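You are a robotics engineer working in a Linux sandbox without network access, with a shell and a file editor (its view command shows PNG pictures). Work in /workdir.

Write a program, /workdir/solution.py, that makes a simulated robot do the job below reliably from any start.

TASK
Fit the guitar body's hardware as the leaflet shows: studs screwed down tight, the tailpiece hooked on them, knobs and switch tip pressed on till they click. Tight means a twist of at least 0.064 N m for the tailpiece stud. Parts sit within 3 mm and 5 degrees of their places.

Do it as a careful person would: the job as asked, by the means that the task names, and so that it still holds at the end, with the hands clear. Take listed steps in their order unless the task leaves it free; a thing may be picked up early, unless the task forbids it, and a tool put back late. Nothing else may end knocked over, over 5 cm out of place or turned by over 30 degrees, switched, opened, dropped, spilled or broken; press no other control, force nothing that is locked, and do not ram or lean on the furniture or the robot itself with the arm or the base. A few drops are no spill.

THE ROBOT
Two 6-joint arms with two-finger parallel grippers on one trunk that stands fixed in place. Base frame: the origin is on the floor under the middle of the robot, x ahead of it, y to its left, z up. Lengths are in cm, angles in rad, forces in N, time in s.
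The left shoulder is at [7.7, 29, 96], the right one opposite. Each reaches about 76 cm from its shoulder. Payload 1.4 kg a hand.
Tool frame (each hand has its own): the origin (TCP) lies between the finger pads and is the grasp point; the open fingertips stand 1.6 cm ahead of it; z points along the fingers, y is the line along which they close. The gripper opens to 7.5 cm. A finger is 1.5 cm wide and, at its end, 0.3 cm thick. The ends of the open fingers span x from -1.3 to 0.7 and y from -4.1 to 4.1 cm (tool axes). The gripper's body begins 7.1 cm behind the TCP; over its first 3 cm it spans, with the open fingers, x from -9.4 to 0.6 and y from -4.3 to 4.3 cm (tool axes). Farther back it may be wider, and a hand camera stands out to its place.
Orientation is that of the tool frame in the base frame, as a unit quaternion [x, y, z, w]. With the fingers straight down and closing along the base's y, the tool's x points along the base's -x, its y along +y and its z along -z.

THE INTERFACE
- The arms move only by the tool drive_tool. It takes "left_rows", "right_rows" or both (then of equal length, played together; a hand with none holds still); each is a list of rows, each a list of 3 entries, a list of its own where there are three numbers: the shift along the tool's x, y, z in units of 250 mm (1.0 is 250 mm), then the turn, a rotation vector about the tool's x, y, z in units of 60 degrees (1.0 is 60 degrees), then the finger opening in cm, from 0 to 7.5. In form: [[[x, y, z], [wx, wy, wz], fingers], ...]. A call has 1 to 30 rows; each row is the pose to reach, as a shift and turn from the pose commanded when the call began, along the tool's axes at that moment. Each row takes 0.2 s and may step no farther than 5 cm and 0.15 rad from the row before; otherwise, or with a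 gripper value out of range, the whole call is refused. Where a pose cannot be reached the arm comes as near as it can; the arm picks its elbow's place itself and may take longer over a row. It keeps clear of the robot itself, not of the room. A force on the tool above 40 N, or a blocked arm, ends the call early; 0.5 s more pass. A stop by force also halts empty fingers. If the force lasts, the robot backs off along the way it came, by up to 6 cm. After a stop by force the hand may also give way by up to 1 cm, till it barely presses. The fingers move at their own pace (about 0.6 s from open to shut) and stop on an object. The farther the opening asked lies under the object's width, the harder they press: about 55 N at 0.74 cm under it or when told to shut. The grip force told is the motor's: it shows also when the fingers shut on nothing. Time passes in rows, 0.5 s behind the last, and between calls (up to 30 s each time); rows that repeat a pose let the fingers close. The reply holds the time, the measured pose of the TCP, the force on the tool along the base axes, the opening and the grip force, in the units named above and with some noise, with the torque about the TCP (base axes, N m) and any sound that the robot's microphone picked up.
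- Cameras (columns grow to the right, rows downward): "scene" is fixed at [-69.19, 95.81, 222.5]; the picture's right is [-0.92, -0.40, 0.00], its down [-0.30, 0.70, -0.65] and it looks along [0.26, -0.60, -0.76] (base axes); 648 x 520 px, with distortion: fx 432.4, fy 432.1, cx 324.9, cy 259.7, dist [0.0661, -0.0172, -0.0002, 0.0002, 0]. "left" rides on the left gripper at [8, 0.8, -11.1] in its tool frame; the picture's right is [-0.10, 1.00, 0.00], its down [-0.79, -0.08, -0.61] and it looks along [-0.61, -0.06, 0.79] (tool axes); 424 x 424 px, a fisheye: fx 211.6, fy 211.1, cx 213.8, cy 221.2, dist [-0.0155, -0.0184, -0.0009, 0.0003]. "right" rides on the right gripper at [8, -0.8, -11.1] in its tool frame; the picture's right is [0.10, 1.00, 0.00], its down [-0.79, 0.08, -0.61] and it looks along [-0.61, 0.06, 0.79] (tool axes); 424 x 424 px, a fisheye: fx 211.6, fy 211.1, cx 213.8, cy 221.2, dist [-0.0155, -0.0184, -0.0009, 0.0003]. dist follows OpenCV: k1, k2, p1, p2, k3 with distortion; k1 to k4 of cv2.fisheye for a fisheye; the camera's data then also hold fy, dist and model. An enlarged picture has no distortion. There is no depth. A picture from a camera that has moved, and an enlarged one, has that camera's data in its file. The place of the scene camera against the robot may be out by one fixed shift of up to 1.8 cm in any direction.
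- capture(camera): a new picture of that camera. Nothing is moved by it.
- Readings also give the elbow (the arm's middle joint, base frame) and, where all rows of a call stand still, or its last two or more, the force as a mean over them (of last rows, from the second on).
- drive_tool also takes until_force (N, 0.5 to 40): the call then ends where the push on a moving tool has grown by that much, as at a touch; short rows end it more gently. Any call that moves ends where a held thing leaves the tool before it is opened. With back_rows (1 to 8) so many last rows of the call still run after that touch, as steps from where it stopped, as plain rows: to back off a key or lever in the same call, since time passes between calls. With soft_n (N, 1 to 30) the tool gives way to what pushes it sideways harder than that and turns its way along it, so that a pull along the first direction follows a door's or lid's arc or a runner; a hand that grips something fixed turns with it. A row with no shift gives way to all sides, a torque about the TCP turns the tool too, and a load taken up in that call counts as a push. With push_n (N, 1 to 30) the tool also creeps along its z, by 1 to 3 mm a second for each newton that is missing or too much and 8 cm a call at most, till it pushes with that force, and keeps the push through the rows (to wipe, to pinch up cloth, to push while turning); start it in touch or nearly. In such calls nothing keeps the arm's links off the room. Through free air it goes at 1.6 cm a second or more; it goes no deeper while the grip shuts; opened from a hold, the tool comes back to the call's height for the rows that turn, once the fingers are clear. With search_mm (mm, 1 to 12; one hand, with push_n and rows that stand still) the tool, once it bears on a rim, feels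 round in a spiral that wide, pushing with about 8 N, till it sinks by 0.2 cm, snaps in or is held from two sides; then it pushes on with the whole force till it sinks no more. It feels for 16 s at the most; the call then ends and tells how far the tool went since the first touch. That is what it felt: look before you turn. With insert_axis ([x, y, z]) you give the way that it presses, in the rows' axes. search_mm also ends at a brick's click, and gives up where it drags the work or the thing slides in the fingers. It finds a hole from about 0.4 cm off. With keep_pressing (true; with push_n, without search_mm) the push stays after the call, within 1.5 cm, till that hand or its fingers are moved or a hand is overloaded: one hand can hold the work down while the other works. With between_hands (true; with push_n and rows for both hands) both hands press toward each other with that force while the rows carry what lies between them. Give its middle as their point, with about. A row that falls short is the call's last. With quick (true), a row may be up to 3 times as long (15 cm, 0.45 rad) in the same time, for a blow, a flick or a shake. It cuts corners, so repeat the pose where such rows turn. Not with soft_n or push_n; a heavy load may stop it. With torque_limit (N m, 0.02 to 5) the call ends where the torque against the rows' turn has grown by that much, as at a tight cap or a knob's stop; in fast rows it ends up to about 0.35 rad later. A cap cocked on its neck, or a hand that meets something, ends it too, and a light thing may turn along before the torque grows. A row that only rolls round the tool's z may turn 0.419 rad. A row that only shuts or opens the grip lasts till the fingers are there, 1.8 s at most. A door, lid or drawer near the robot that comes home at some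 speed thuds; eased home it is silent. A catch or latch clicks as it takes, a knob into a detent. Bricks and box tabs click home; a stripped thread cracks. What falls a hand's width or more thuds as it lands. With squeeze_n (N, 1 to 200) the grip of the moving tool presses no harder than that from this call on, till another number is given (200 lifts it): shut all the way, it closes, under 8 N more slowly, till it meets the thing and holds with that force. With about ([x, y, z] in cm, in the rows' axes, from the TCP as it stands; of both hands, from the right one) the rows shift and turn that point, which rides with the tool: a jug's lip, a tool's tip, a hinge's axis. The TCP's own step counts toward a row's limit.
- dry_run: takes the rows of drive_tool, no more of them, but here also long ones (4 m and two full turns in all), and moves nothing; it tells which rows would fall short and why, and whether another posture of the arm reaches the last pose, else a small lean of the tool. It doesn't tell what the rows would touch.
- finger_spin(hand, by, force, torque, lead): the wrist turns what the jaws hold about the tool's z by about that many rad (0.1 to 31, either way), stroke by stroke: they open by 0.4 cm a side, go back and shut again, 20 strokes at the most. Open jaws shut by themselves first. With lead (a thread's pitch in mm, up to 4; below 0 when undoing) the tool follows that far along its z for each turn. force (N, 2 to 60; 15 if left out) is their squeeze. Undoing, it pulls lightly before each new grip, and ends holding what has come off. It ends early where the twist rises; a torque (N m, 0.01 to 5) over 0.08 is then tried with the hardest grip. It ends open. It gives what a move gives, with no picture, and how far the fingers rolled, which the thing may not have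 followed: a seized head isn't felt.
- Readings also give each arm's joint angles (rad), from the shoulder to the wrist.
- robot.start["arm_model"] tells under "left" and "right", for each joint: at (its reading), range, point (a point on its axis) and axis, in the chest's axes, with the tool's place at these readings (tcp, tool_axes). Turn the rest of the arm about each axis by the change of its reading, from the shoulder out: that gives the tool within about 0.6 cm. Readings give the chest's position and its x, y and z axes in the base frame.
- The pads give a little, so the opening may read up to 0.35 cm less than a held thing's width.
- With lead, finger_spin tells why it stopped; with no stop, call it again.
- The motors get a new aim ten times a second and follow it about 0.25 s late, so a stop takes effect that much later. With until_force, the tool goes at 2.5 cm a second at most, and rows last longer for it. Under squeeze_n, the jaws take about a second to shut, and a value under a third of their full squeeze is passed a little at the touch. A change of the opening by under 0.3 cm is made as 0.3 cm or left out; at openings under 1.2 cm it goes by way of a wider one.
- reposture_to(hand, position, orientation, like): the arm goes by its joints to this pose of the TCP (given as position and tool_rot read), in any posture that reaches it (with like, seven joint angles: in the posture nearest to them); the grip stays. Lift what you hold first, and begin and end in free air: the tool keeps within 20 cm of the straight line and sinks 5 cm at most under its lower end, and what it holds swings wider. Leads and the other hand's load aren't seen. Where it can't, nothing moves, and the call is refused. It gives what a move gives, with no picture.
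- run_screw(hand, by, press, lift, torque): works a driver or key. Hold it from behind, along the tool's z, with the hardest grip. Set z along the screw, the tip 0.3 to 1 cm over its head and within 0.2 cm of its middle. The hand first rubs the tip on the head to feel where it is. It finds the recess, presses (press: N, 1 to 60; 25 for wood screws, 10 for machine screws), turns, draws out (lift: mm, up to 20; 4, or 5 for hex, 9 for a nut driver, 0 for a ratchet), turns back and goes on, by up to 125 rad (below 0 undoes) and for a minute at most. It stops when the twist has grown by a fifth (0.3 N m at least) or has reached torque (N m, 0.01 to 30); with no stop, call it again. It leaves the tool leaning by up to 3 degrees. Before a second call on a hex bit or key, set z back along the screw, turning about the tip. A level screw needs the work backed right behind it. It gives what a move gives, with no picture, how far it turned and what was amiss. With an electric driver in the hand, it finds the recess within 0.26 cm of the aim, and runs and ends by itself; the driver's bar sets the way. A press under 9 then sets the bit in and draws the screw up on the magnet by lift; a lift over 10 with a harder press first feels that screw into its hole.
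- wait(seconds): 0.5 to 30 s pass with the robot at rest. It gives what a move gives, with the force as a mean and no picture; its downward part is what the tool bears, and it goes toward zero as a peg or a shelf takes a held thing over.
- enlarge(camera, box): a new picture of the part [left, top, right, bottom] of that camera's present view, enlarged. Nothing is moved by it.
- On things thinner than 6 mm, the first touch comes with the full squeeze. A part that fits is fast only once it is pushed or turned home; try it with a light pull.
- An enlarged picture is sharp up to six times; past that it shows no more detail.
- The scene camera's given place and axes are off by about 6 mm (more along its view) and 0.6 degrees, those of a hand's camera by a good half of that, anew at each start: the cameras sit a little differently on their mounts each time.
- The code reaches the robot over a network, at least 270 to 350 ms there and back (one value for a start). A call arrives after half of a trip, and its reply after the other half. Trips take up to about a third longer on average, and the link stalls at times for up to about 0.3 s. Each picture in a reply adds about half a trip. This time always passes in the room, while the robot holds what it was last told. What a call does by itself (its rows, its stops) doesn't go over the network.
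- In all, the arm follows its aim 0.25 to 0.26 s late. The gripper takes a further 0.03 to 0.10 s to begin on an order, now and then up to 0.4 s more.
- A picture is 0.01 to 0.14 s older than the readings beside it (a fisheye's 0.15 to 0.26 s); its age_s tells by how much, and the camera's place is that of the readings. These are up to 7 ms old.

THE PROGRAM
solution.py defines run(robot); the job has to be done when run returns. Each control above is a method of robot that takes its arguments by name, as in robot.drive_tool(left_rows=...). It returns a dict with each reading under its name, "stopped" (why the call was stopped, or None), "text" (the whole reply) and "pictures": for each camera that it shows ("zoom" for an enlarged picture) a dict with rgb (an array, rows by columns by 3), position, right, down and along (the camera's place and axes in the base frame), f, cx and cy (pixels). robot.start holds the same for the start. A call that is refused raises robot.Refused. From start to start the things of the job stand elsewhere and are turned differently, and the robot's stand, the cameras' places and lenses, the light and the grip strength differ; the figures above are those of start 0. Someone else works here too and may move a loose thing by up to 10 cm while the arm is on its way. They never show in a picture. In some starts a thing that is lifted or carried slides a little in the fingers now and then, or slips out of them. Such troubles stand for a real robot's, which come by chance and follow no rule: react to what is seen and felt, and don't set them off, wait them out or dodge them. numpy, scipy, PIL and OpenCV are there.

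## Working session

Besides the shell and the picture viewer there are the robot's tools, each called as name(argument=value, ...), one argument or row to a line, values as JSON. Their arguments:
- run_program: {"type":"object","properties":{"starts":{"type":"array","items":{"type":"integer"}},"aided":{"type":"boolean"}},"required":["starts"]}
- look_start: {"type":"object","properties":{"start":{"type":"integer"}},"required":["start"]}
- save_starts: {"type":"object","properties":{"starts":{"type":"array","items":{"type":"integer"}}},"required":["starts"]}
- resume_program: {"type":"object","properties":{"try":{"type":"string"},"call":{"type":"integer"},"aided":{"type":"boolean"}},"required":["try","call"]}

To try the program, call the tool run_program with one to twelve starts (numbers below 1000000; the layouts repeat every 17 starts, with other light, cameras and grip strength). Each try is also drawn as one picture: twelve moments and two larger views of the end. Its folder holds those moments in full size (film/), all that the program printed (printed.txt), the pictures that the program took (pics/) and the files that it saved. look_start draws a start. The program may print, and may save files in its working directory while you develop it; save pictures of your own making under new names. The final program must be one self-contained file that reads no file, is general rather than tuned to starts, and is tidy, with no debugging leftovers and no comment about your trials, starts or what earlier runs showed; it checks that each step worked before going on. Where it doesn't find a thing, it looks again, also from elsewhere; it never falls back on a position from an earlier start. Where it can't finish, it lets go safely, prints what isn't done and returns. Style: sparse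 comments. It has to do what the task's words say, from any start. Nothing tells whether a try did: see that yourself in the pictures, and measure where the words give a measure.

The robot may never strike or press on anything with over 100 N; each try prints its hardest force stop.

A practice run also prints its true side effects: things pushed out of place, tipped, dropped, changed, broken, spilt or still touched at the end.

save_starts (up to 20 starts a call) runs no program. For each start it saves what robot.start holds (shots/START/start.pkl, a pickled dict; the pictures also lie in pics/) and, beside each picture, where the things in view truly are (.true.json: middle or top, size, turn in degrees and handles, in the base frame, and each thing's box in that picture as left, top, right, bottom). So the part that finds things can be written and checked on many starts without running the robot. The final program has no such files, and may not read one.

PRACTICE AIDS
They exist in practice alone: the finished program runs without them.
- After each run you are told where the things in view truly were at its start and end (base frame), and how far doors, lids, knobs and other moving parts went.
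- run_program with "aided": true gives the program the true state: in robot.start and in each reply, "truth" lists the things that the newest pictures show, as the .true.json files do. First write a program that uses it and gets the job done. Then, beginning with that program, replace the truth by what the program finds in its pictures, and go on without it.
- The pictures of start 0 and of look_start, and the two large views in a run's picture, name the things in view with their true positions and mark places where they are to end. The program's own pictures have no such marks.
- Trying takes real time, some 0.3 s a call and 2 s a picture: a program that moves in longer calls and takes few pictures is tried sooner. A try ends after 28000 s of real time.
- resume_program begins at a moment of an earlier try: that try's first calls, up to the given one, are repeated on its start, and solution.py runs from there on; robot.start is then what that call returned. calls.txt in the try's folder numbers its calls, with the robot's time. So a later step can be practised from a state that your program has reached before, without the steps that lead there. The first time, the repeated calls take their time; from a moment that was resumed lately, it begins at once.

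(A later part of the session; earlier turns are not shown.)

run_program(
  starts=[122],
  aided=true,
)

```text
start 122: the program ran to its end; ended at 941 s after 421 calls; force stops 0; side effects: none; picture: runs/080_start122/film.png
truly, at the start (base frame, cm): soapbar pickup middle [38.5, -21.5, 75.1], turned -47.0 degrees; soapbar pickup middle [40.2, -29.3, 75.1], turned 94.0 degrees; tailpiece middle [38.4, 28.6, 77.0], turned -87.0 degrees; bridge middle [38.1, 33.9, 76.9], turned -87.0 degrees; tailpiece stud middle [49.9, 28.5, 74.6], turned -12.0 degrees; control knob middle [49.6, -36.4, 74.8], turned -123.0 degrees; control knob middle [50.2, -29.5, 74.8], turned 76.0 degrees; control knob middle [51.7, -19.1, 74.8], turned 104.0 degrees; switch tip middle [36.6, -34.2, 74.4], turned -30.0 degrees; guitar body middle [34.5, 3.0, 77.3], turned -90.0 degrees; knob board middle [26.5, -26.5, 74.8], turned -90.0 degrees; parts board middle [31.7, 31.0, 75.1], turned -87.0 degrees; leaflet middle [68.5, -7.3, 87.3], turned -82.0 degrees
truly, at the end (base frame, cm): soapbar pickup middle [34.5, -6.2, 78.3], turned -90.0 degrees; soapbar pickup middle [34.5, 2.6, 78.3], turned 90.0 degrees; tailpiece middle [38.4, 28.6, 77.0], turned -87.0 degrees; bridge middle [31.7, 9.3, 79.1], turned 100.0 degrees; tailpiece stud middle [49.9, 28.5, 74.6], turned -12.0 degrees; tailpiece stud middle [52.4, 16.3, 74.6], turned -98.0 degrees; control knob middle [49.6, -36.4, 74.8], turned -123.0 degrees; control knob middle [50.2, -29.5, 74.8], turned 76.0 degrees; control knob middle [51.7, -19.1, 74.8], turned 104.0 degrees; switch tip middle [36.6, -34.2, 74.4], turned -30.0 degrees; purple power plug middle [33.5, 53.5, 74.6], turned -90.0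 degrees; purple power lead middle [23.7, 57.5, 74.3]; bass ukulele neck middle [24.0, -64.5, 75.4], turned -90.0 degrees; purple power plug middle [33.5, 61.5, 74.6], turned -90.0 degrees; parts board middle [31.7, 31.0, 75.1], turned -87.0 degrees; orange patch plug middle [33.6, 68.5, 74.7], turned -90.0 degrees
Trying again: the pickup is gone
Trying again: the pickup is gone
Trying again: the bridge is gone
HOPELESS no bridge is to be seen
undone ['bridge'] real 885
```

```bash
cd /workdir; grep -v "feed\|sight\|checkpoint" runs/080_start122/log.txt | cut -c1-170; ls runs/080_start122/*.png
```

```text
      fingers l 0.77 [ 0.44  0.18 -0.06 -0.07  0.15 -0.28]
  lead stud 0.34 [-0.4 25.1 -1.8]
  lead stud 0.39 [-0.4 30.7 -1.7]
  lead tailpiece 0.45 [ 3.8 25.6 -1.4]
   add tailpiece 0.45 [ 3.8 25.6 -1.4] dropped 0
  lead bridge 0.83 [ 3.5 31.1 -1.5]
   add bridge 0.83 [ 3.5 31.1 -1.5] dropped 0
  lead bridge 0.84 [ 3.5 31.1 -1.5]
  lead stud 0.35 [15.3 25.6 -3.8]
  lead stud 0.90 [17.9 13.2 -3.8]
   add stud 0.90 [17.9 13.2 -3.8] dropped 0
      fingers r 0.78 [-0.    0.1  -0.06 -0.09 -0.1   0.25]
  lead pickup 0.80 [  4.1 -24.5  -3.5]
   add pickup 0.80 [  4.1 -24.5  -3.5] dropped 0
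  lead pickup 0.89 [  5.8 -32.4  -3.4]
   add pickup 0.89 [  5.8 -32.4  -3.4] dropped 0
  lead knob 0.72 [ 15.9 -32.6  -3.6]
   add knob 0.72 [ 15.9 -32.6  -3.6] dropped 0
  lead switch tip 0.78 [  2.2 -37.3  -4. ]
   add switch tip 0.78 [  2.2 -37.3  -4. ] dropped 0
  lead knob 0.73 [ 17.3 -22.2  -3.6]
   add knob 0.73 [ 17.3 -22.2  -3.6] dropped 0
  lead knob 0.69 [ 15.2 -39.6  -3.6]
   add knob 0.69 [ 15.2 -39.6  -3.6] dropped 0
  lead stud 0.38 [10.1 23.1 -3.8]
  lead switch tip 0.30 [-11.5 -46.2  -4. ]
survey [('parts board', 0.87), ('tailpiece', 0.45), ('bridge', 0.83), ('stud', 0.9), ('knob board', 0.88), ('pickup', 0.8), ('pickup', 0.89), ('knob', 0.72), ('switch tip
== seat 0 pickup real 246
  locate pickup 0.76 [  4.08 -24.54  -3.45] ax h42 t2.5 true-est [-0.08 -0.01  0.15] y-47 t0 #110
  pick r 0.5 y42 t-3 r0 o5.5 s
  hover 0.71 shown 0.97 [-0.    0.17  0.08  0.41  0.96 -0.3 ]
  down [ 0.    0.01  0.04  0.1  -0.04  0.43]
  regard 0.75 w3.47 [ 0.06 -0.05 -0.03  1.69  0.31  0.06] true-est [-0.01 -0.18  0.04] y-47 t0 #123
  regard 0.71 w3.47 [ 0.05  0.01  0.   -0.53  0.64 -0.04] true-est [-0.04 -0.01  0.13] y-90 t1 #126
DROP 0 pickup
Trying again: the pickup is gone
  retrieve pickup [0.43 0.43 0.43 0.43] [ -4.69 -14.56   1.3 ] ax h20 t6.7 true-est [ 0.09  0.11 -0.1 ] y-70 t0 #136
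  retrieve pickup [ 0.86  0.   -0.02 -0.03] [ -4.66 -14.52   1.12] ax h20 t0.6 true-est [0.06 0.07 0.08] y-70 t0 #139
  locate pickup 0.83 [ -4.62 -14.46   1.11] ax h20 t0.6 true-est [0.02 0.01 0.09] y-70 t0 #142
  pick r 0.0 y20 t-3 r0 o5.3 s
  hover 0.74 shown 1.00 [ 0.   -0.02 -0.    0.03 -0.01 -0.04]
  down [ 0.01  0.03 -0.02  0.12 -0.18 -0.  ]
  regard 0.63 w3.47 [ 0.01 -0.01 -0.   -0.04  0.08 -0.04] true-est [-0.01  0.   -0.01] y-70 t0 #153
  regard 0.82 w3.47 [-0.01 -0.    0.01  0.07 -0.15  0.08] true-est [-0.06 -0.06 -0.02] y-90 t0 #156
  regard 0.79 w3.47 [-0.01  0.    0.01 -0.03 -0.04 -0.01] true-est [-0.03  0.02 -0.06] y-90 t1 #161
  regard 0.85 w3.47 [-0.   -0.    0.01  0.16 -0.06 -0.02] true-est [-0.09 -0.05  0.01] y-90 t1 #180
  inspect 0.89 [ 0.07  0.01  0.02 -0.2  -0.3  -0.01] true-est [-0.06 -0.04 -0.04] y-90 t0 #184 t380
== seat 1 pickup real 367
  trace top 0.63/533 mat 0.97/53 [-0.02 -0.01  0.01] #186
  locate pickup 0.90 [  5.73 -32.26  -3.36] ax h3 t0.9 true-est [-0.03 -0.09  0.06] y94 t0 #189
  pick r 0.3 y3 t-9 r0 o5.4 s
  hover 0.62 shown 1.00 [-0.01 -0.02  0.07 -0.12  0.87 -0.24]
  down [-0.02 -0.01  0.04  0.18 -0.3   0.37]
  regard 0.72 w3.47 [-0.08 -0.05 -0.01  1.02 -0.72  0.36] true-est [-0.16 -0.07  0.03] y94 t0 #201
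  regard 0.68 w3.47 [ 0.01  0.04 -0.01 -0.55  0.06 -0.31] true-est [-0.03 -0.02  0.05] y106 t1 #204
DROP 1 pickup
Trying again: the pickup is gone
  retrieve pickup [0.7 0.7 0.7 0.7] [-0.17 -5.61  1.51] ax h0 t19.6 true-est [ 0.07 -0.14  0.19] y90 t21 #214
  locate pickup 0.73 [-0.09 -5.75  1.6 ] ax h0 t24.7 true-est [-0.01  0.    0.1 ] y90 t21 #217
  pick l 3.0 y0 t-9 r0 o6.6 s
  hover 0.76 shown 1.00 [ 0.07  0.04 -0.03  3.26  0.99 -0.42]
  down [-0.02 -0.03 -0.03 -0.06  0.14  0.02]
  regard 0.32 w3.43 [ 0.05  0.01  0.08  1.35 -3.3  -0.95] true-est [ 0.    0.01 -0.31] y90 t1 #230
  regard 0.72 w3.43 [ 0.21 -0.13  0.33  3.66  0.32 -0.29] true-est [ 0.06  0.09 -0.03] y90 t1 #230
  regard 0.81 w3.43 [-0.   -0.01  0.01  0.19 -0.02  0.03] true-est [-0.03 -0.06  0.03] y90 t1 #233
  regard 0.83 w3.43 [-0.    0.01  0.01 -0.18 -0.02  0.03] true-est [ 0.   -0.04  0.03] y90 t1 #238
  regard 0.85 w3.47 [-0.04  0.    0.01  0.03 -1.15  0.11] true-est [ 0.   -0.05  0.07] y90 t1 #253
  inspect 0.91 [ 0.03  0.   -0.03 -0.12 -0.54 -0.05] true-est [-0.01 -0.05  0.01] y90 t0 #257 t507
== seat 5 bridge real 475
  trace top 0.60/502 mat 0.98/43 [-0.02 -0.04  0.03] #259
  locate bridge 0.67 [ 3.67 30.88 -1.63] ax h3 t5.1 true-est [-0.07 -0.03  0.13] y-87 t0 #262
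  pick l 0.5 y3 t-21 r0 o3.2 s
  hover 0.52 shown 1.00 [0.11 0.02 0.02 0.78 0.64 0.22]
  down [-0.03 -0.01  0.01 -0.18 -0.23 -0.02]
  regard 0.46 w1.33 [-0.01 -0.    0.01  0.    0.43  0.46] true-est [-0.19 -0.07  0.17] y-87 t0 #275
  regard 0.51 w1.33 [-0.    0.04 -0.02 -1.75 -0.09  0.73] true-est [-0.21 -0.15  0.18] y-70 t1 #278
DROP 5 bridge
Trying again: the bridge is gone
  retrieve bridge [0.4  0.4  0.39 0.39] [-2.87  6.36  0.57] ax h16 t0.7 true-est [ 0.07 -0.11  0.13] y100 t90 #288
  retrieve bridge [0.37 0.28 0.27 0.27] [-2.8   6.6   0.58] ax h9 t0.7 true-est [-0.   -0.35  0.12] y100 t90 #291
  retrieve bridge [0.42 0.41 0.36 0.36] [-3.42  6.28  1.11] ax h12 t15.5 true-est [ 0.62 -0.03 -0.41] y100 t90 #294
  lead knob 0.30 [-0.2  7.   1.2]
  lead stud 0.37 [-5.1  5.4  0.6]
  lead stud 0.33 [ 1.4 24.5 -2.2]
  lead bridge 0.31 [-19.3  16.2  -3.8]
  lead stud 0.90 [15.5 25.5 -3.8]
   add stud 0.90 [15.5 25.5 -3.8] dropped 0
  lead bridge 0.36 [23.   0.9 -3.9]
  lead bridge 0.37 [22.8  1.7 -3.9]
  lead bridge 0.34 [  6.3 -42.8  -3.8]
  lead bridge 0.33 [  6.  -42.8  -3.8]
  lead bridge 0.33 [-13.6 -27.7  -3.8]
  lead bridge 0.30 [  1.8 -52.   -3.8]
HOPELESS no bridge is to be seen
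undone ['bridge'] real 885
runs/080_start122/film.png
runs/080_start122/show0.png
runs/080_start122/show1.png
```

```bash
cd /workdir; sed -n '/^# -* shapes/,/^class Body/p' src/b_shape.py | head -150; sed -n '/^def tailpiece_shape/,/^class Part/p' src/h_parts.py; grep -n "def all_round" -A14 solution.py
```

```text
# ---------------------------------------------------------------- shapes
# edges(eye) gives the visible edge samples of a shape as an array of (point, tangent, outward).

def ring(r, z, n):
    a = (np.arange(n) + 0.5) * 2 * np.pi / n
    out = np.c_[np.cos(a), np.sin(a), 0 * a]
    return np.stack([r * out + z * Z, np.cross(Z, out), out], 1)


def stroke(a, b, out, step):
    a, b = np.asarray(a, float), np.asarray(b, float)
    n = max(1, round(norm(b - a) / step))
    points = a + (b - a) * ((np.arange(n) + 0.5) / n)[:, None]
    return np.stack([points, np.tile(unit(b - a), (n, 1)), np.tile(out, (n, 1))], 1)


def loop(corners, z, step):
    """Samples along a polygon that runs anticlockwise."""
    c = np.c_[corners, np.full(len(corners), z)]
    return np.vstack([stroke(a, b, unit(np.cross(b - a, Z)), step) for a, b in zip(c, np.roll(c, -1, 0))])


def rounded(length, width, r, n=4):
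    a = np.concatenate([(k + np.linspace(0, 1, n + 1 if r else 1)) * np.pi / 2 for k in range(4)])
    centres = np.repeat([[1, 1], [-1, 1], [-1, -1], [1, -1]], len(a) // 4, 0) * [length / 2 - r, width / 2 - r]
    points = centres + r * np.c_[np.cos(a), np.sin(a)]
    return points[norm(points - np.roll(points, 1, 0), axis=1) > 1e-6]


class Solid:
    def unhidden(self, samples, eye):
        steps = np.geomspace(0.03, self.span, 24)[:, None]
        points = samples[:, None, 0] + unit(eye - samples[:, 0])[:, None] * steps
        return samples[~self.inside(points).any(1)]

    def edges(self, eye):
        return self.unhidden(self.all_edges(eye), eye)


class Lathe(Solid):
    """A solid of revolution about z; the profile is a list of (radius, z) with rising z."""

    def __init__(self, profile, rims, step=0.12):
        self.r, self.z = np.array(profile, float).T
        self.step = step
        self.rims = np.vstack([ring(r, z, max(8, round(2 * np.pi * r / step))) for r, z in rims])
        self.rims[:, 2] += np.sign(self.rims[:, :1, 2] - self.z.mean()) * Z
        self.span = np.hypot(2 * self.r.max(), np.ptp(self.z))
        self.points = np.vstack([ring(r, z, 16)[:, 0] for r, z in profile])

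    def inside(self, P):
        return (norm(P[..., :2], axis=-1) < np.interp(P[..., 2], self.z, self.r, 0, 0) - 0.005)

    def all_edges(self, eye):
        found = [self.rims]
        for r0, z0, r1, z1 in zip(self.r, self.z, self.r[1:], self.z[1:]):
            if z1 - z0 > 0.08:
                cos = (r0 + (r1 - r0) / (z1 - z0) * (eye[2] - z0)) / (norm(eye[:2]) + 1e-9)
                for side in (-1, 1) if abs(cos) < 0.95 else ():
                    out = level(heading(eye) + side * np.degrees(np.arccos(cos)))
                    found.append(stroke(r0 * out + z0 * Z, r1 * out + z1 * Z, out, self.step))
        return np.vstack(found)


class Prism(Solid):
    """A convex polygon drawn up from z0 to z1."""

    def __init__(self, corners, z0, z1, step=0.3, foot=True):
        corners = np.asarray(corners, float)
        self.z0, self.z1 = z0, z1
        self.rims = np.vstack([loop(corners, z, step) + [[0, 0, 0], [0, 0, 0], [0, 0, up]]
                               for z, up in ((z1, 1), (z0, -1))[:1 + foot]])
        self.corners, self.step = corners, step
        self.normals = unit((np.roll(corners, -1, 0) - corners) @ [[0, -1], [1, 0]])
        self.limits = (self.normals * corners).sum(1)
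        self.points = np.vstack([np.c_[corners, np.full(len(corners), z)] for z in (z0, z1)])
        self.span = norm(np.ptp(self.points, axis=0))

    def inside(self, P):
        within = (P[..., :2] @ self.normals.T < self.limits - 0.005).all(-1)
        return within & (P[..., 2] > self.z0 + 0.005) & (P[..., 2] < self.z1 - 0.005)

    def all_edges(self, eye):
        front = self.normals @ eye[:2] > self.limits
        sides = [stroke(np.r_[self.corners[i], self.z0], np.r_[self.corners[i], self.z1],
                        np.r_[self.normals[i] + self.normals[i - 1], 0], self.step)
                 for i in np.flatnonzero(front != np.roll(front, 1))]
        return np.vstack([self.rims] + sides)


class Group(Solid):
    def __init__(self, *solids, marks=np.zeros((0, 3, 3))):
        self.solids, self.marks = solids, marks
        self.points = np.vstack([s.points for s in solids])
        self.span = norm(np.ptp(self.points, axis=0))

    def inside(self, P):
        return np.any([s.inside(P) for s in self.solids], 0)

    def all_edges(self, eye):
        return np.vstack([s.all_edges(eye) for s in self.solids] + [self.marks])


class Placed(Solid):
    def __init__(self, solid, T):
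        self.solid, self.T, self.back = solid, T, inv(T)
        self.points, self.span = apply(T, solid.points), solid.span

    def inside(self, P):
        return self.solid.inside(apply(self.back, P))

    def all_edges(self, eye):
        return carried(self.T, self.solid.all_edges(apply(self.back, eye)))


def block(low, high, step=0.15):
    centre, size = np.add(low, high) / 2, np.abs(np.subtract(high, low))
    return Prism(rounded(size[0], size[1], 0) + centre[:2], low[2], high[2], step)


def carried(T, samples):
    return samples @ T[:3, :3].T + [T[:3, 3], [0, 0, 0], [0, 0, 0]]


def shifted(samples, at):
    return samples + [np.r_[at, 0][:3], [0, 0, 0], [0, 0, 0]]


def tailpiece_shape():
    section = [(-0.85, 0), (0.85, 0), (0.85, 0.8), (0.36, 1.35), (-0.42, 1.35), (-0.85, 0.8)]
    ears = [block([side * x0, y0, 0.2], [side * x1, y1, 0.68]) for side in (-1, 1)
            for x0, x1, y0, y1 in ((3.28, 5.06, 0.29, 0.84), (3.28, 3.64, -0.84, 0.29), (4.56, 5.06, -0.84, 0.29))]
    creases = np.vstack([stroke([-3.28, y, z], [3.28, y, z], Z, 0.4) for y, z in section[3:5]])
    return Group(Placed(Prism(section, -3.28, 3.28), frame([Y, Z, X])), *ears, marks=creases)


def bridge_shape():
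    holes = [shifted(ring(0.215, 0.87, 12), [x, 0]) for x in POSTS[:, 0]]
    return Group(Prism(rounded(8.77, 1.35, 0.674), 0, 0.87, 0.2), block([-2.95, -0.2, 0.87], [2.95, 0.2, 1.15], 9),
                 marks=np.vstack(holes + [loop(rounded(6.1, 1.0, 0), 0.87, 0.3)]))


class Part:
461:    def all_round(self, shot):
462-        """Like the support, but low unless edges were found on every side."""
463-        if len(self.hits) < 12:
464-            return 0
465-        u = shot.project(self.hits[:, 1:])
466-        u = np.linalg.svd(u - u.mean(0), full_matrices=False)[0]
467-        sector = np.round(np.arctan2(*u.T) * 4 / np.pi).astype(int) % 8
468-        shares = (np.bincount(sector, self.hits[:, 0], 8) + 0.2) / (np.bincount(sector, minlength=8) + 1)
469-        return np.exp(np.log(shares + 0.02).mean())
470-
471-
472-# ---------------------------------------------------------------- kinematics
473-
474-JOINTS = [0, 1, 3, 4, 5, 6]
475-STIFFNESS = np.array([120, 120, 120, 10, 10, 10])    # N m / rad
```

View /workdir/runs/080_start122/show1.png

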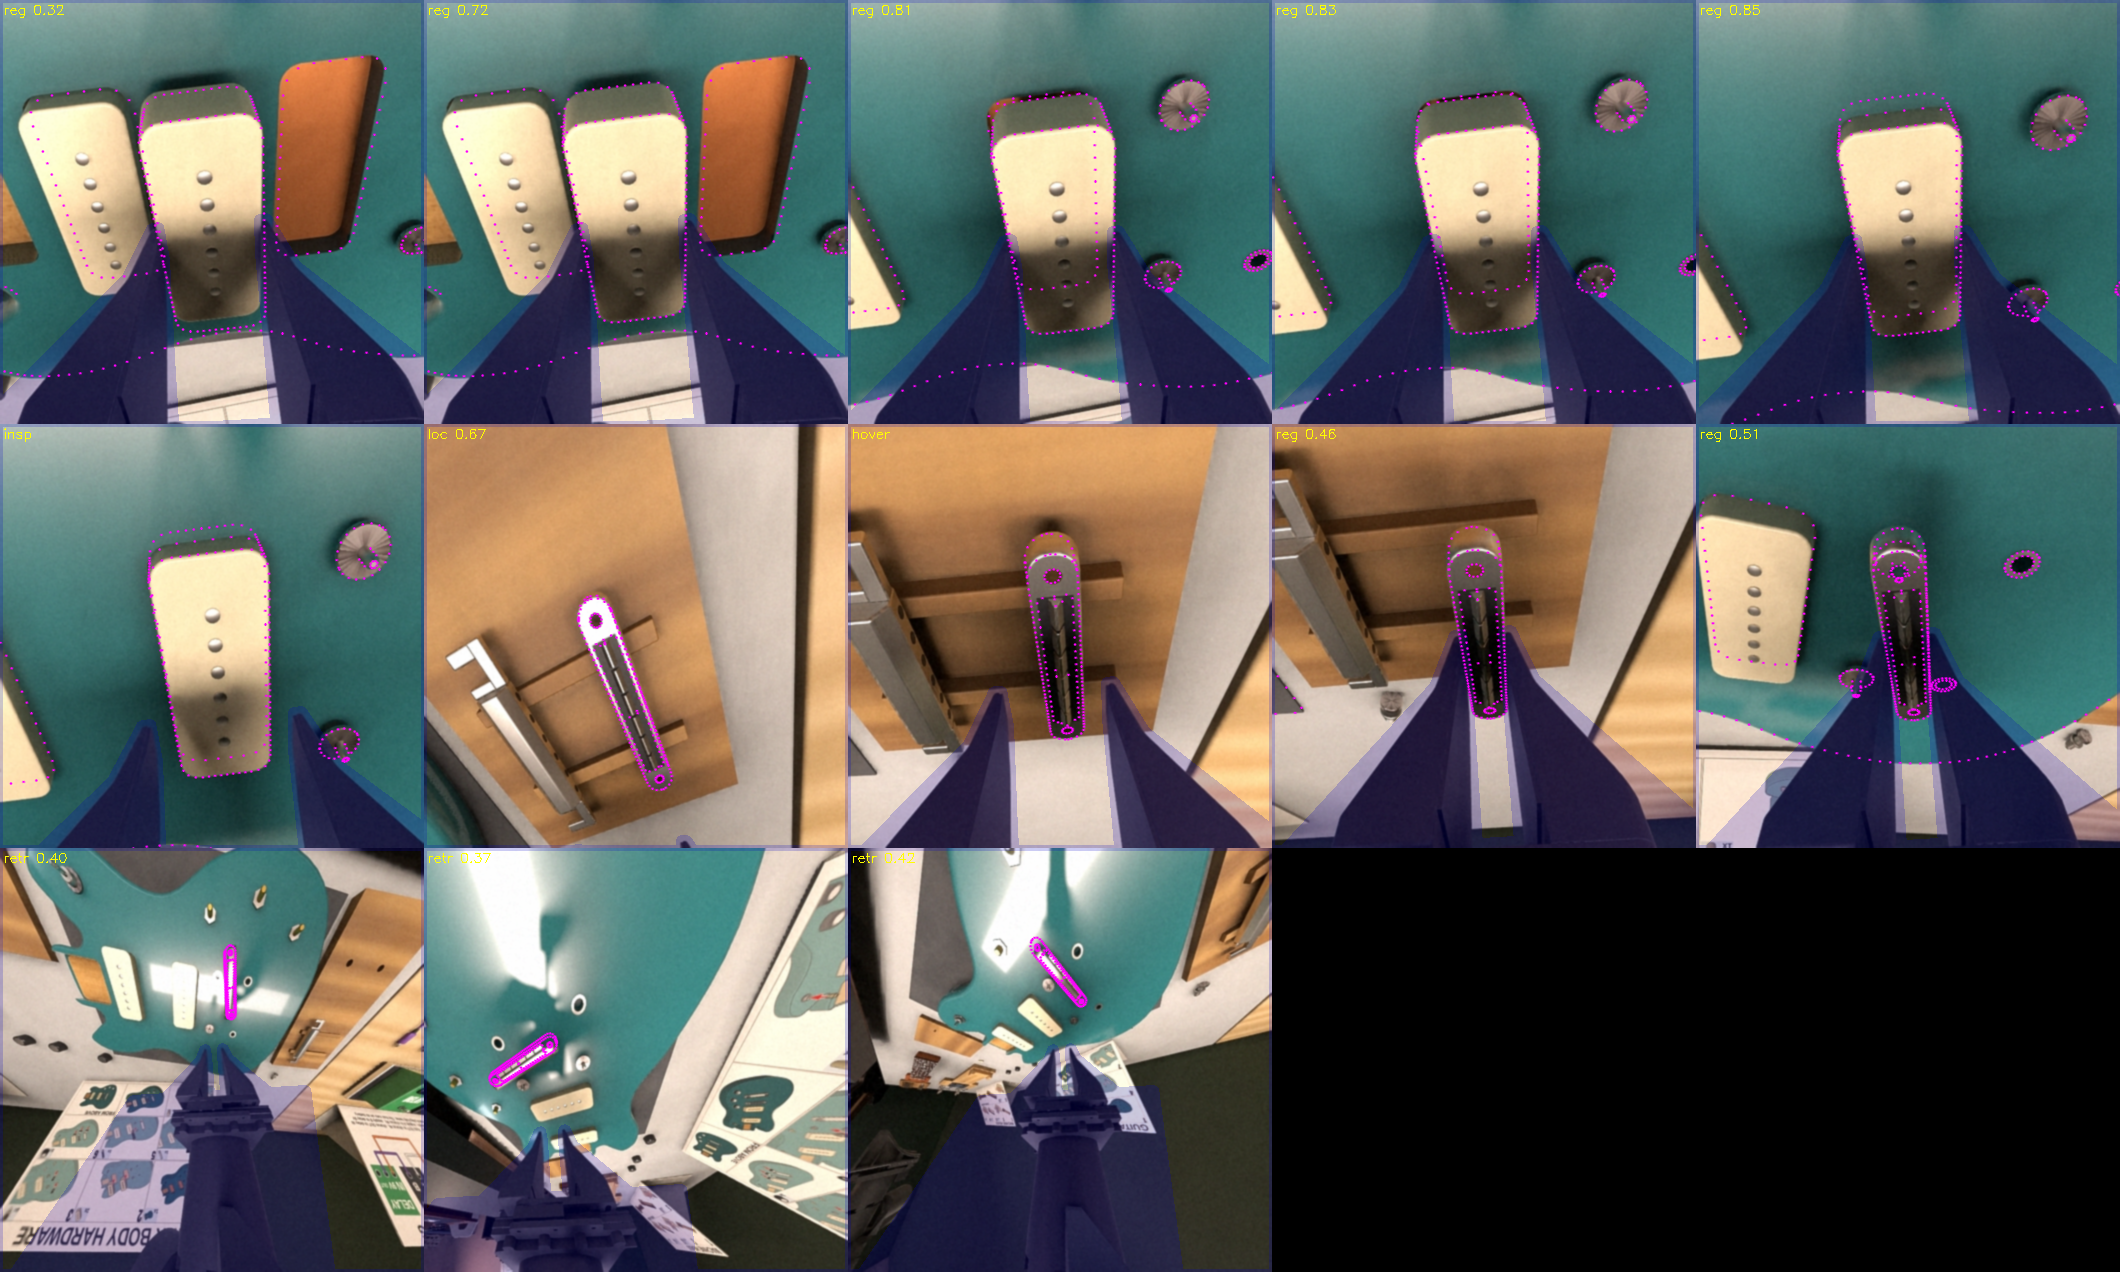

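```bash
cd /workdir; ls; ls src dev | head -100; wc -l src/*.py
```

```text
dev
pics
runs
shots
solution.py
src
src_old
start0
tab.py
dev:
S.py
a2.py
a3.py
ba.py
ba2.pkl
ba2.py
ba3.pkl
ba3.py
ba4.py
ba4_15.pkl
ba4_2.pkl
ba5.py
build.py
cut.py
db.pkl
db.py
det.pkl
det.py
e1.py
e10.py
e11.py
e12.py
e13.py
e14.py
e15.py
e16.py
e17.py
e18.py
e19.py
e2.py
e20.py
e21.py
e22.py
e3.py
e30.py
e31.py
e32.py
e33.py
e34.py
e35.py
e36.py
e37.py
e38.py
e4.py
e5.py
e6.py
e7.py
e8.py
e9.py
ed.py
final_v1.py
final_v2.py
final_v3.py
fing.py
fr.npy
gp.py
gq.py
gr.py
gs.py
gw.py
head.pkl
hz.py
hz_old.py
ke.py
ke2.py
kin.py
lg.py
lib0.py
lib1.py
lint.py
m.png
m1.png
m2.png
mkdb.py
mkol.py
mont.py
mt.py
ol.py
outline.npy
p41.py
p42.py
p43.py
p44.py
pf.py
pl.py
plot.py
q1.py
q10.py
q11.py
q12.py
q13.py
q14.py
q15.py
q16.py
q17.py
q2.py
q3.py
q4.py
   107 src/a_geom.py
   128 src/b_shape.py
    66 src/c_body.py
   163 src/d_shot.py
   163 src/e_chain.py
   216 src/f_arm.py
    32 src/g_sight.py
   122 src/h_parts.py
   113 src/i_relief.py
   227 src/j_bench.py
   270 src/k_find.py
   134 src/l_plan.py
   330 src/m_work.py
   159 src/n_job.py
  2230 total
```

```bash
cd /workdir; cat src/k_find.py
```

```text
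# ---------------------------------------------------------------- finding the parts

SPOTS = np.array([(x, y * side, z) for spots, z in ((((-11, 27), (5, 30), (20, 27)), TABLE),
                                                   (((-9, 41), (10, 41), (18, 11), (-16, 12)), TABLE), (((0, 8),), 0))
                  for side in (1, -1) for x, y in spots])


def leans(T):
    return 12 < angle(T[:3, 2], Z) < 75


def looseness(T, shift, degrees, rise=0.03):
    """How far a resting part may be from its pose T; heights are known best on the body."""
    lean = 5 if leans(T) else 1
    return spread(np.eye(4), [shift, shift, rise if T[2, 3] > -0.5 else max(rise, 0.12), lean, lean, degrees])


def perches(part, rest):
    """Poses in which a part may stay when it falls onto its fitting, straight or askew."""
    if part.round:
        tilts = [turn(Z, yaw) @ turn(Y, tilt) for yaw in range(0, 360, 30) for tilt in (25, 50)]
    else:
        tilts = [turn(X, -18), turn(X, 18), turn(Y, -8), turn(Y, 8)]
    return [raised(rest, height) for height in (-0.15, 0.1, 0.45)] + [rest @ pose(0.4 * Z, R) for R in tilts]


def looks_like(part, T, shot):
    """Tells the small parts apart by their shades, taken against what lies round them."""
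    hull = cv2.convexHull(np.round(shot.project(apply(T, part.shape.points))).astype(np.int32))
    mask = cv2.fillConvexPoly(np.zeros(shot.seen.shape, np.uint8), hull, 1)
    n = 2 * int(0.15 * shot.scale(part.centre(T))) + 1
    masks = [cv2.erode(mask, np.ones((n, n)))] + [cv2.dilate(mask, np.ones((k, k))) for k in (n, 4 * n)]
    inner, near, far = [m * shot.seen > 0.5 for m in masks]
    if min(inner.sum(), (far & ~near).sum()) < 8:
        return False
    light = np.log(shot.rgb.mean(2) + 20)
    dark, bright = np.percentile(light[inner], [12, 88]) - np.median(light[far & ~near])
    span = bright - dark
    return {STUD: span > 0.4 and dark < -0.2, KNOB: dark < -0.35, TIP: dark > -0.2 and span < 0.45}[part]


def lacks_poles(part, T, shot):
    """Whether a close-up belies a pickup, by showing no row of screws along its top."""
    if part is not PICKUP or shot.k is not None:
        return False
    u = shot.project(apply(T, grid([-3.1, -1.2], [3.05, 1.25], 0.1, part.size[2])))
    colour, seen = np.log(30 + sample(shot.rgb, u)), sample(shot.seen, u) > 0.5
    rough = norm(colour[6:] - colour[1:-5], axis=2) * seen[6:] * seen[1:-5]
    rough = rough.reshape(7, 8, 5, 5).mean((1, 3)) + 0.012
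    return np.median(rough[:, 2] / np.maximum(rough[:, 0], rough[:, 4])) < 1.8


def unlike(part, T, shot):
    return 0.17 * (part in SMALL and not looks_like(part, T, shot)) + 0.25 * lacks_poles(part, T, shot)


class Finder(Bench):
    def __init__(self, robot):
        super().__init__(robot)
        self.eyes, self.duds, self.lost = {}, [], 0

    def floor(self):
        """The surfaces that a part can rest on."""
        return self.ground.plus([thing.points for thing in self.things if thing.part in BOARDS])

    def refit(self, part, T, shots, prior, relief, reach=0.4):
        """Fits a part to pictures, with little trust in the distance that a small one's size suggests."""
        ray = np.r_[part.centre(T) - shots[0].eye, 0, 0, 0]
        prior = prior - (0.8 if part in LARGE else 0.975) * np.outer(ray, ray) / (ray @ inv(prior) @ ray)
        return Fit(Among(part.shape, T, relief), T, shots, prior, np.geomspace(reach, 0.05, 5), part.centre(T))

    def matches(self, part, shot, point, radius, count=4, but=None):
        """Resting poses of a part that would show near a point in a picture, the best fitting first."""
        floor, relief, guesses, found = self.floor(), self.relief(but), [], []
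        railed = part in (TAILPIECE, BRIDGE)
        for z in (TABLE,) if part in BOARDS else (TABLE, TABLE + KNOB_BOARD.brow, TABLE + PARTS_BOARD.brow, 0):
            for top in (z, RAILS) if railed and z == TABLE + PARTS_BOARD.brow else (z,):
                spot = shot.on_level(shot.project(point), top + part.brow) - part.brow * Z
                if (abs(floor.at(grid(spot - radius - 0.5, spot + radius + 0.5, 0.4, 0)) - z) < 0.25).any():
                    guesses += likely_poses(part, shot, spot, radius, count)
        for T in guesses:
            centre, z = part.centre(T), part.floor(T)
            under = floor.at(centre, 0.3)
            if abs(under - z) < 0.3:
                T = pose((shot.eye - centre) * (under - z) / (shot.eye - centre)[2]) @ T
            fit = self.refit(part, T, [shot], looseness(T, 0.3, 8), relief)
            points = apply(fit.T, (part.shape.points - part.middle) * [0.8, 0.8, 1] + part.middle)
            sunk = (floor.at(points) - points[:, 2]).max() > 0.3
            if leans(T):
                afloat = floor.at(centre, 1.5) < z + 0.3
            elif railed and abs(under - TABLE - PARTS_BOARD.brow) < 0.1:
                afloat = abs(z - RAILS) > 0.1
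            else:
                afloat = z > under + 0.3
            taken = part in SMALL and self.occupied(part.centre(fit.T), but)
            score = fit.all_round(shot) / part.contrast - 0.15 * sunk - 0.1 * afloat - 0.3 * taken
            if score > 0.2:
                found.append((score - unlike(part, fit.T, shot), fit.T))
        found.sort(key=lambda f: -f[0])
        if self.lost and part in LARGE and shot.k is None and guesses and all(score < 0.65 for score, _ in found):
            found += [f for T in [T for _, T in found[:2]] + guesses[:1] for f in self.propped(part, T, shot, relief)]
        return sorted(found, key=lambda f: -f[0]) or [(0, np.eye(4))]

    def propped(self, part, T, shot, relief):
        """Poses near T of a long part that has fallen on uneven ground and lies with a side or an end up."""
        ray = shot.eye - part.centre(T)
        ground = relief.at(apply(T, grid(-part.size[:2] / 2 - 0.3, part.size[:2] / 2 + 0.3, 0.3, 0)), 0.2)
        for roll, pitch in zip(*combinations((-25, 0, 25), (-12, 0, 12))) if np.ptp(ground) > 0.3 else ():
            U = T @ pose(part.middle, turn(X, roll) @ turn(Y, pitch)) @ pose(-part.middle)
            rise = part.floor(T) - part.floor(U) if roll or pitch else ground.max() - part.floor(T)
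            U = pose(ray * rise / ray[2]) @ U
            for reach in (0.8, 0.4):
                fit = self.refit(part, U, [shot], spread(U, [0.4, 0.4, 0.4, 8, 5, 4]), relief, reach)
                U = fit.T
            if part.floor(U) > ground.min() - 0.4:
                yield fit.all_round(shot) / part.contrast - 0.1 - unlike(part, U, shot), U

    def occupied(self, point, but=None):
        return (any(norm(point[:2] - at) < 0.5 for at, _ in self.body.fittings)
                or any(t.near(point, 0.1) for t in self.things if t.part in LARGE and t is not but and t.score > 0.5))

    def missing(self, part):
        return max(part.count - sum(thing.part is part and thing.score > 0.5 for thing in self.things), 0)

    def known(self, point, part):
        return (any(thing.near(point, 0.6) for thing in self.things if thing.part in LARGE + SMALL * (part in SMALL))
                or part in SMALL and any(norm(point[:2] - at) < 1.3 for at, _ in self.body.fittings))

    def add(self, thing):
        """Notes a sighting. What had been taken for a small part may turn out to be an end of a long one."""
        covers = thing.part in LARGE and thing.score > 0.5
        self.things = [t for t in self.things
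                       if not (covers and t.part in SMALL and t.score < 1 and thing.near(t.centre, 0.6))] + [thing]

    def nearer(self, point):
        return min(self.arms, key=lambda arm: norm((arm.cal.shoulder - point)[:2]) - 12 * (arm is self.busy))

    def leads(self, shot, spot):
        """Points of a whole view that are worth a close-up, with the parts that may lie there."""
        floor, levels = self.floor(), np.arange(0, TABLE - 0.1, -0.2)[:, None]
        for part in filter(self.missing, LARGE):
            for score, T in self.matches(part, shot, spot, 13, 3):
                if score > 0.36:
                    yield part.centre(T), (part,)
        for score, point in specks(shot, spot, 14, 14) if any(map(self.missing, SMALL)) else ():
            line = shot.eye + (point - shot.eye) * (levels + 0.6 - shot.eye[2]) / (point - shot.eye)[2]
            point = line[np.argmax(floor.at(line) > levels[:, 0] - 0.1)]
            on_bench = -21.5 < point[0] < (32 if abs(point[1]) > 23 else 23) and -50 < point[1] < 38.6 + self.lost
            if score > 0.095 and on_bench and (point[2] < 0 or self.lost):
                yield point, SMALL

    def scan(self, spot):
        """Looks over the bench round a spot, from a new side if it has been seen before."""
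        arm, eyes = self.nearer(spot), self.eyes.setdefault(tuple(spot), [])
        self.use(arm)
        self.travel(arm, self.viewpoint(arm, spot, 27, 7, eyes[-2:]))
        shot = self.view(arm)[0]
        eyes.append(shot.eye)
        for part in BOARDS:
            old = [thing for thing in self.things if thing.part is part]
            score, T = self.matches(part, shot, spot, 13, 4, *old)[0]
            if score > max([0.55] + [thing.score for thing in old]):
                self.things = [thing for thing in self.things if thing not in old] + [Thing(part, T, score)]
        for point, parts in self.leads(shot, spot):
            if self.known(point, parts[0]) or sum(norm(point - p) < 1 for p in self.duds) >= len(eyes):
                continue
            close = arm.picture(point, 2.5 + 1.1 * max(part.shape.span for part in parts))
            found = [(*self.matches(part, close, point, 1.4)[0], part) for part in parts]
            score, T, part = max(found, key=lambda m: m[0])
            note('lead', self, close, point, part, score, T)
            if score > 0.43 and not self.known(part.centre(T), part):
                self.add(Thing(part, part.nearest(T, np.eye(4)), score))
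            else:
                self.duds.append(point)

    def survey(self):
        """Looks over both sides of the bench, and farther round as long as parts are missing."""
        for spot in SPOTS[:6]:
            with suppress(Trouble):
                self.scan(spot)
        unseen = list(range(6, len(SPOTS) - 2))
        while unseen and any(map(self.missing, LARGE + SMALL)):
            kin = [t.centre for t in self.things if t.part.count > 1 and self.missing(t.part)]
            kin = kin or [self.busy.tool[:3, 3]]
            i = min(unseen, key=lambda i: norm(SPOTS[i] - kin, axis=1).min() + 30 * (SPOTS[i, 1] * kin[0][1] < 0))
            unseen.remove(i)
            with suppress(Trouble):
                self.scan(SPOTS[i])

    def prune(self):
        """Drops sightings that are clearly poorer than as many others of their kind as the job has."""
        self.things = [thing for thing in self.things if thing.part.count >
                       sum(t.part is thing.part and t.score > thing.score + 0.1 for t in self.things)]

    def doubt(self, thing):
        """Drops the least certain sighting that hems a thing in; if it is a real part, it is sought again later."""
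        near = [t for t in self.things
                if t is not thing and t.part not in BOARDS and t.score < 1 and t.near(thing.centre, 6)]
        if near:
            self.things.remove(min(near, key=lambda t: t.score))

    def find(self, part, near):
        """A loose part of a kind; if none is known, it is sought all over the bench, first near a point."""
        self.prune()
        order = norm(SPOTS - near, axis=1)
        for _ in range(2 * len(SPOTS)):
            loose = [thing for thing in self.things if thing.part is part and not thing.fitted]
            if loose:
                return min(loose, key=lambda t: t.centre[0] + 60 * t.failures - 100 * min(t.score, 0.55)
                           - 100 * t.near(near, 1))
            spot = SPOTS[order.argmin()]
            order[order.argmin()] += 45
            with suppress(Trouble):
                self.scan(spot)
        raise Hopeless('no %s is to be seen' % part.name)

    def glance(self, thing):
        """The likeliest pose of a resting thing in a close view from a new side, with its score."""
        arm, part = self.nearer(thing.centre), thing.part
        self.use(arm)
        self.travel(arm, self.viewpoint(arm, thing.centre, 12 + part.shape.span * 0.6, 1, thing.eyes[-2:]))
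        whole, close = self.view(arm, (thing.centre, 3 + 1.1 * part.shape.span))
        for board in self.things:
            if board.part in BOARDS and board.near(thing.centre, 5):
                fit = self.refit(board.part, board.T, [whole], looseness(board.T, 0.3, 1), self.relief(board), 0.8)
                board.T = fit.T if fit.support > 0.55 else board.T
        fit = self.refit(part, thing.T, [close], spread(np.eye(4), [0.3, 0.3, 0.2, 6, 6, 8]), self.relief(thing), 0.6)
        discount = 0.08 + 0.12 * (part is TIP) + 0.25 * lacks_poles(part, fit.T, close)
        stayed = fit.all_round(close) / part.contrast - discount, fit.T
        score, T = max(self.matches(part, close, thing.centre, 1.8, 7, thing)[0], stayed, key=lambda m: m[0])
        note('locate', self, thing, close, score, T)
        return score, T

    def locate(self, thing):
        """Looks at a resting thing until its pose is plain, and forgets it if it is not there."""
        score, T = self.glance(thing)
        for least in (0, 0.3):
            if least <= score < 0.5:
                thing.eyes.append(self.busy.camera[:3, 3])
                score, T = max((score, T), self.glance(thing), key=lambda m: m[0])
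        if score < 0.36:
            self.forget(thing)
        thing.T, thing.score = thing.part.nearest(T, thing.T), max(score, thing.score)

    def retrieve(self, thing, rest):
        """Looks closely where a thing has been lost. Over its fitting it may have fallen as far as the pose rest."""
        part, relief, spot, starts = thing.part, self.relief(), thing.centre, []
        if norm(spot[:2] - rest[:2, 3]) < 3.5:
            spot, starts = rest[:3, 3], perches(part, rest)
        spot = np.r_[spot[:2], self.floor().at(spot) + part.brow]
        arm, prior = self.nearer(spot), spread(rest, [0.1, 0.1, 0.3, 5, 5, 2 + 3 * part.round])
        self.use(arm)
        for _ in range(3 if starts else 2):
            self.travel(arm, self.viewpoint(arm, spot, 13 + 0.6 * part.shape.span, 2, thing.eyes[-2:]))
            close = self.view(arm, (spot, 7 + 1.1 * part.shape.span))[1]
            thing.eyes.append(close.eye)
            found = self.matches(part, close, spot, 3.8, 7)
            for fit in [self.refit(part, T, [close], prior, relief) for T in starts]:
                if fit.T[2, 3] > rest[2, 3] - 0.4 and not lacks_poles(part, fit.T, close):
                    found.append((fit.all_round(close) / part.contrast + 0.08 - unlike(part, fit.T, close), fit.T))
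            note('retrieve', self, thing, rest, close, found, len(starts))
            for score, T in sorted(found, key=lambda f: -f[0]):
                if score > 0.55 and not any(t.near(part.centre(T), 0.2) for t in self.things if t.part not in BOARDS):
                    thing.T = T
                    return self.things.append(thing)

    def forget(self, thing):
        self.lost, self.duds = 8, []
        self.things.remove(thing)
        raise Trouble('the %s is gone' % thing.part.name)
```

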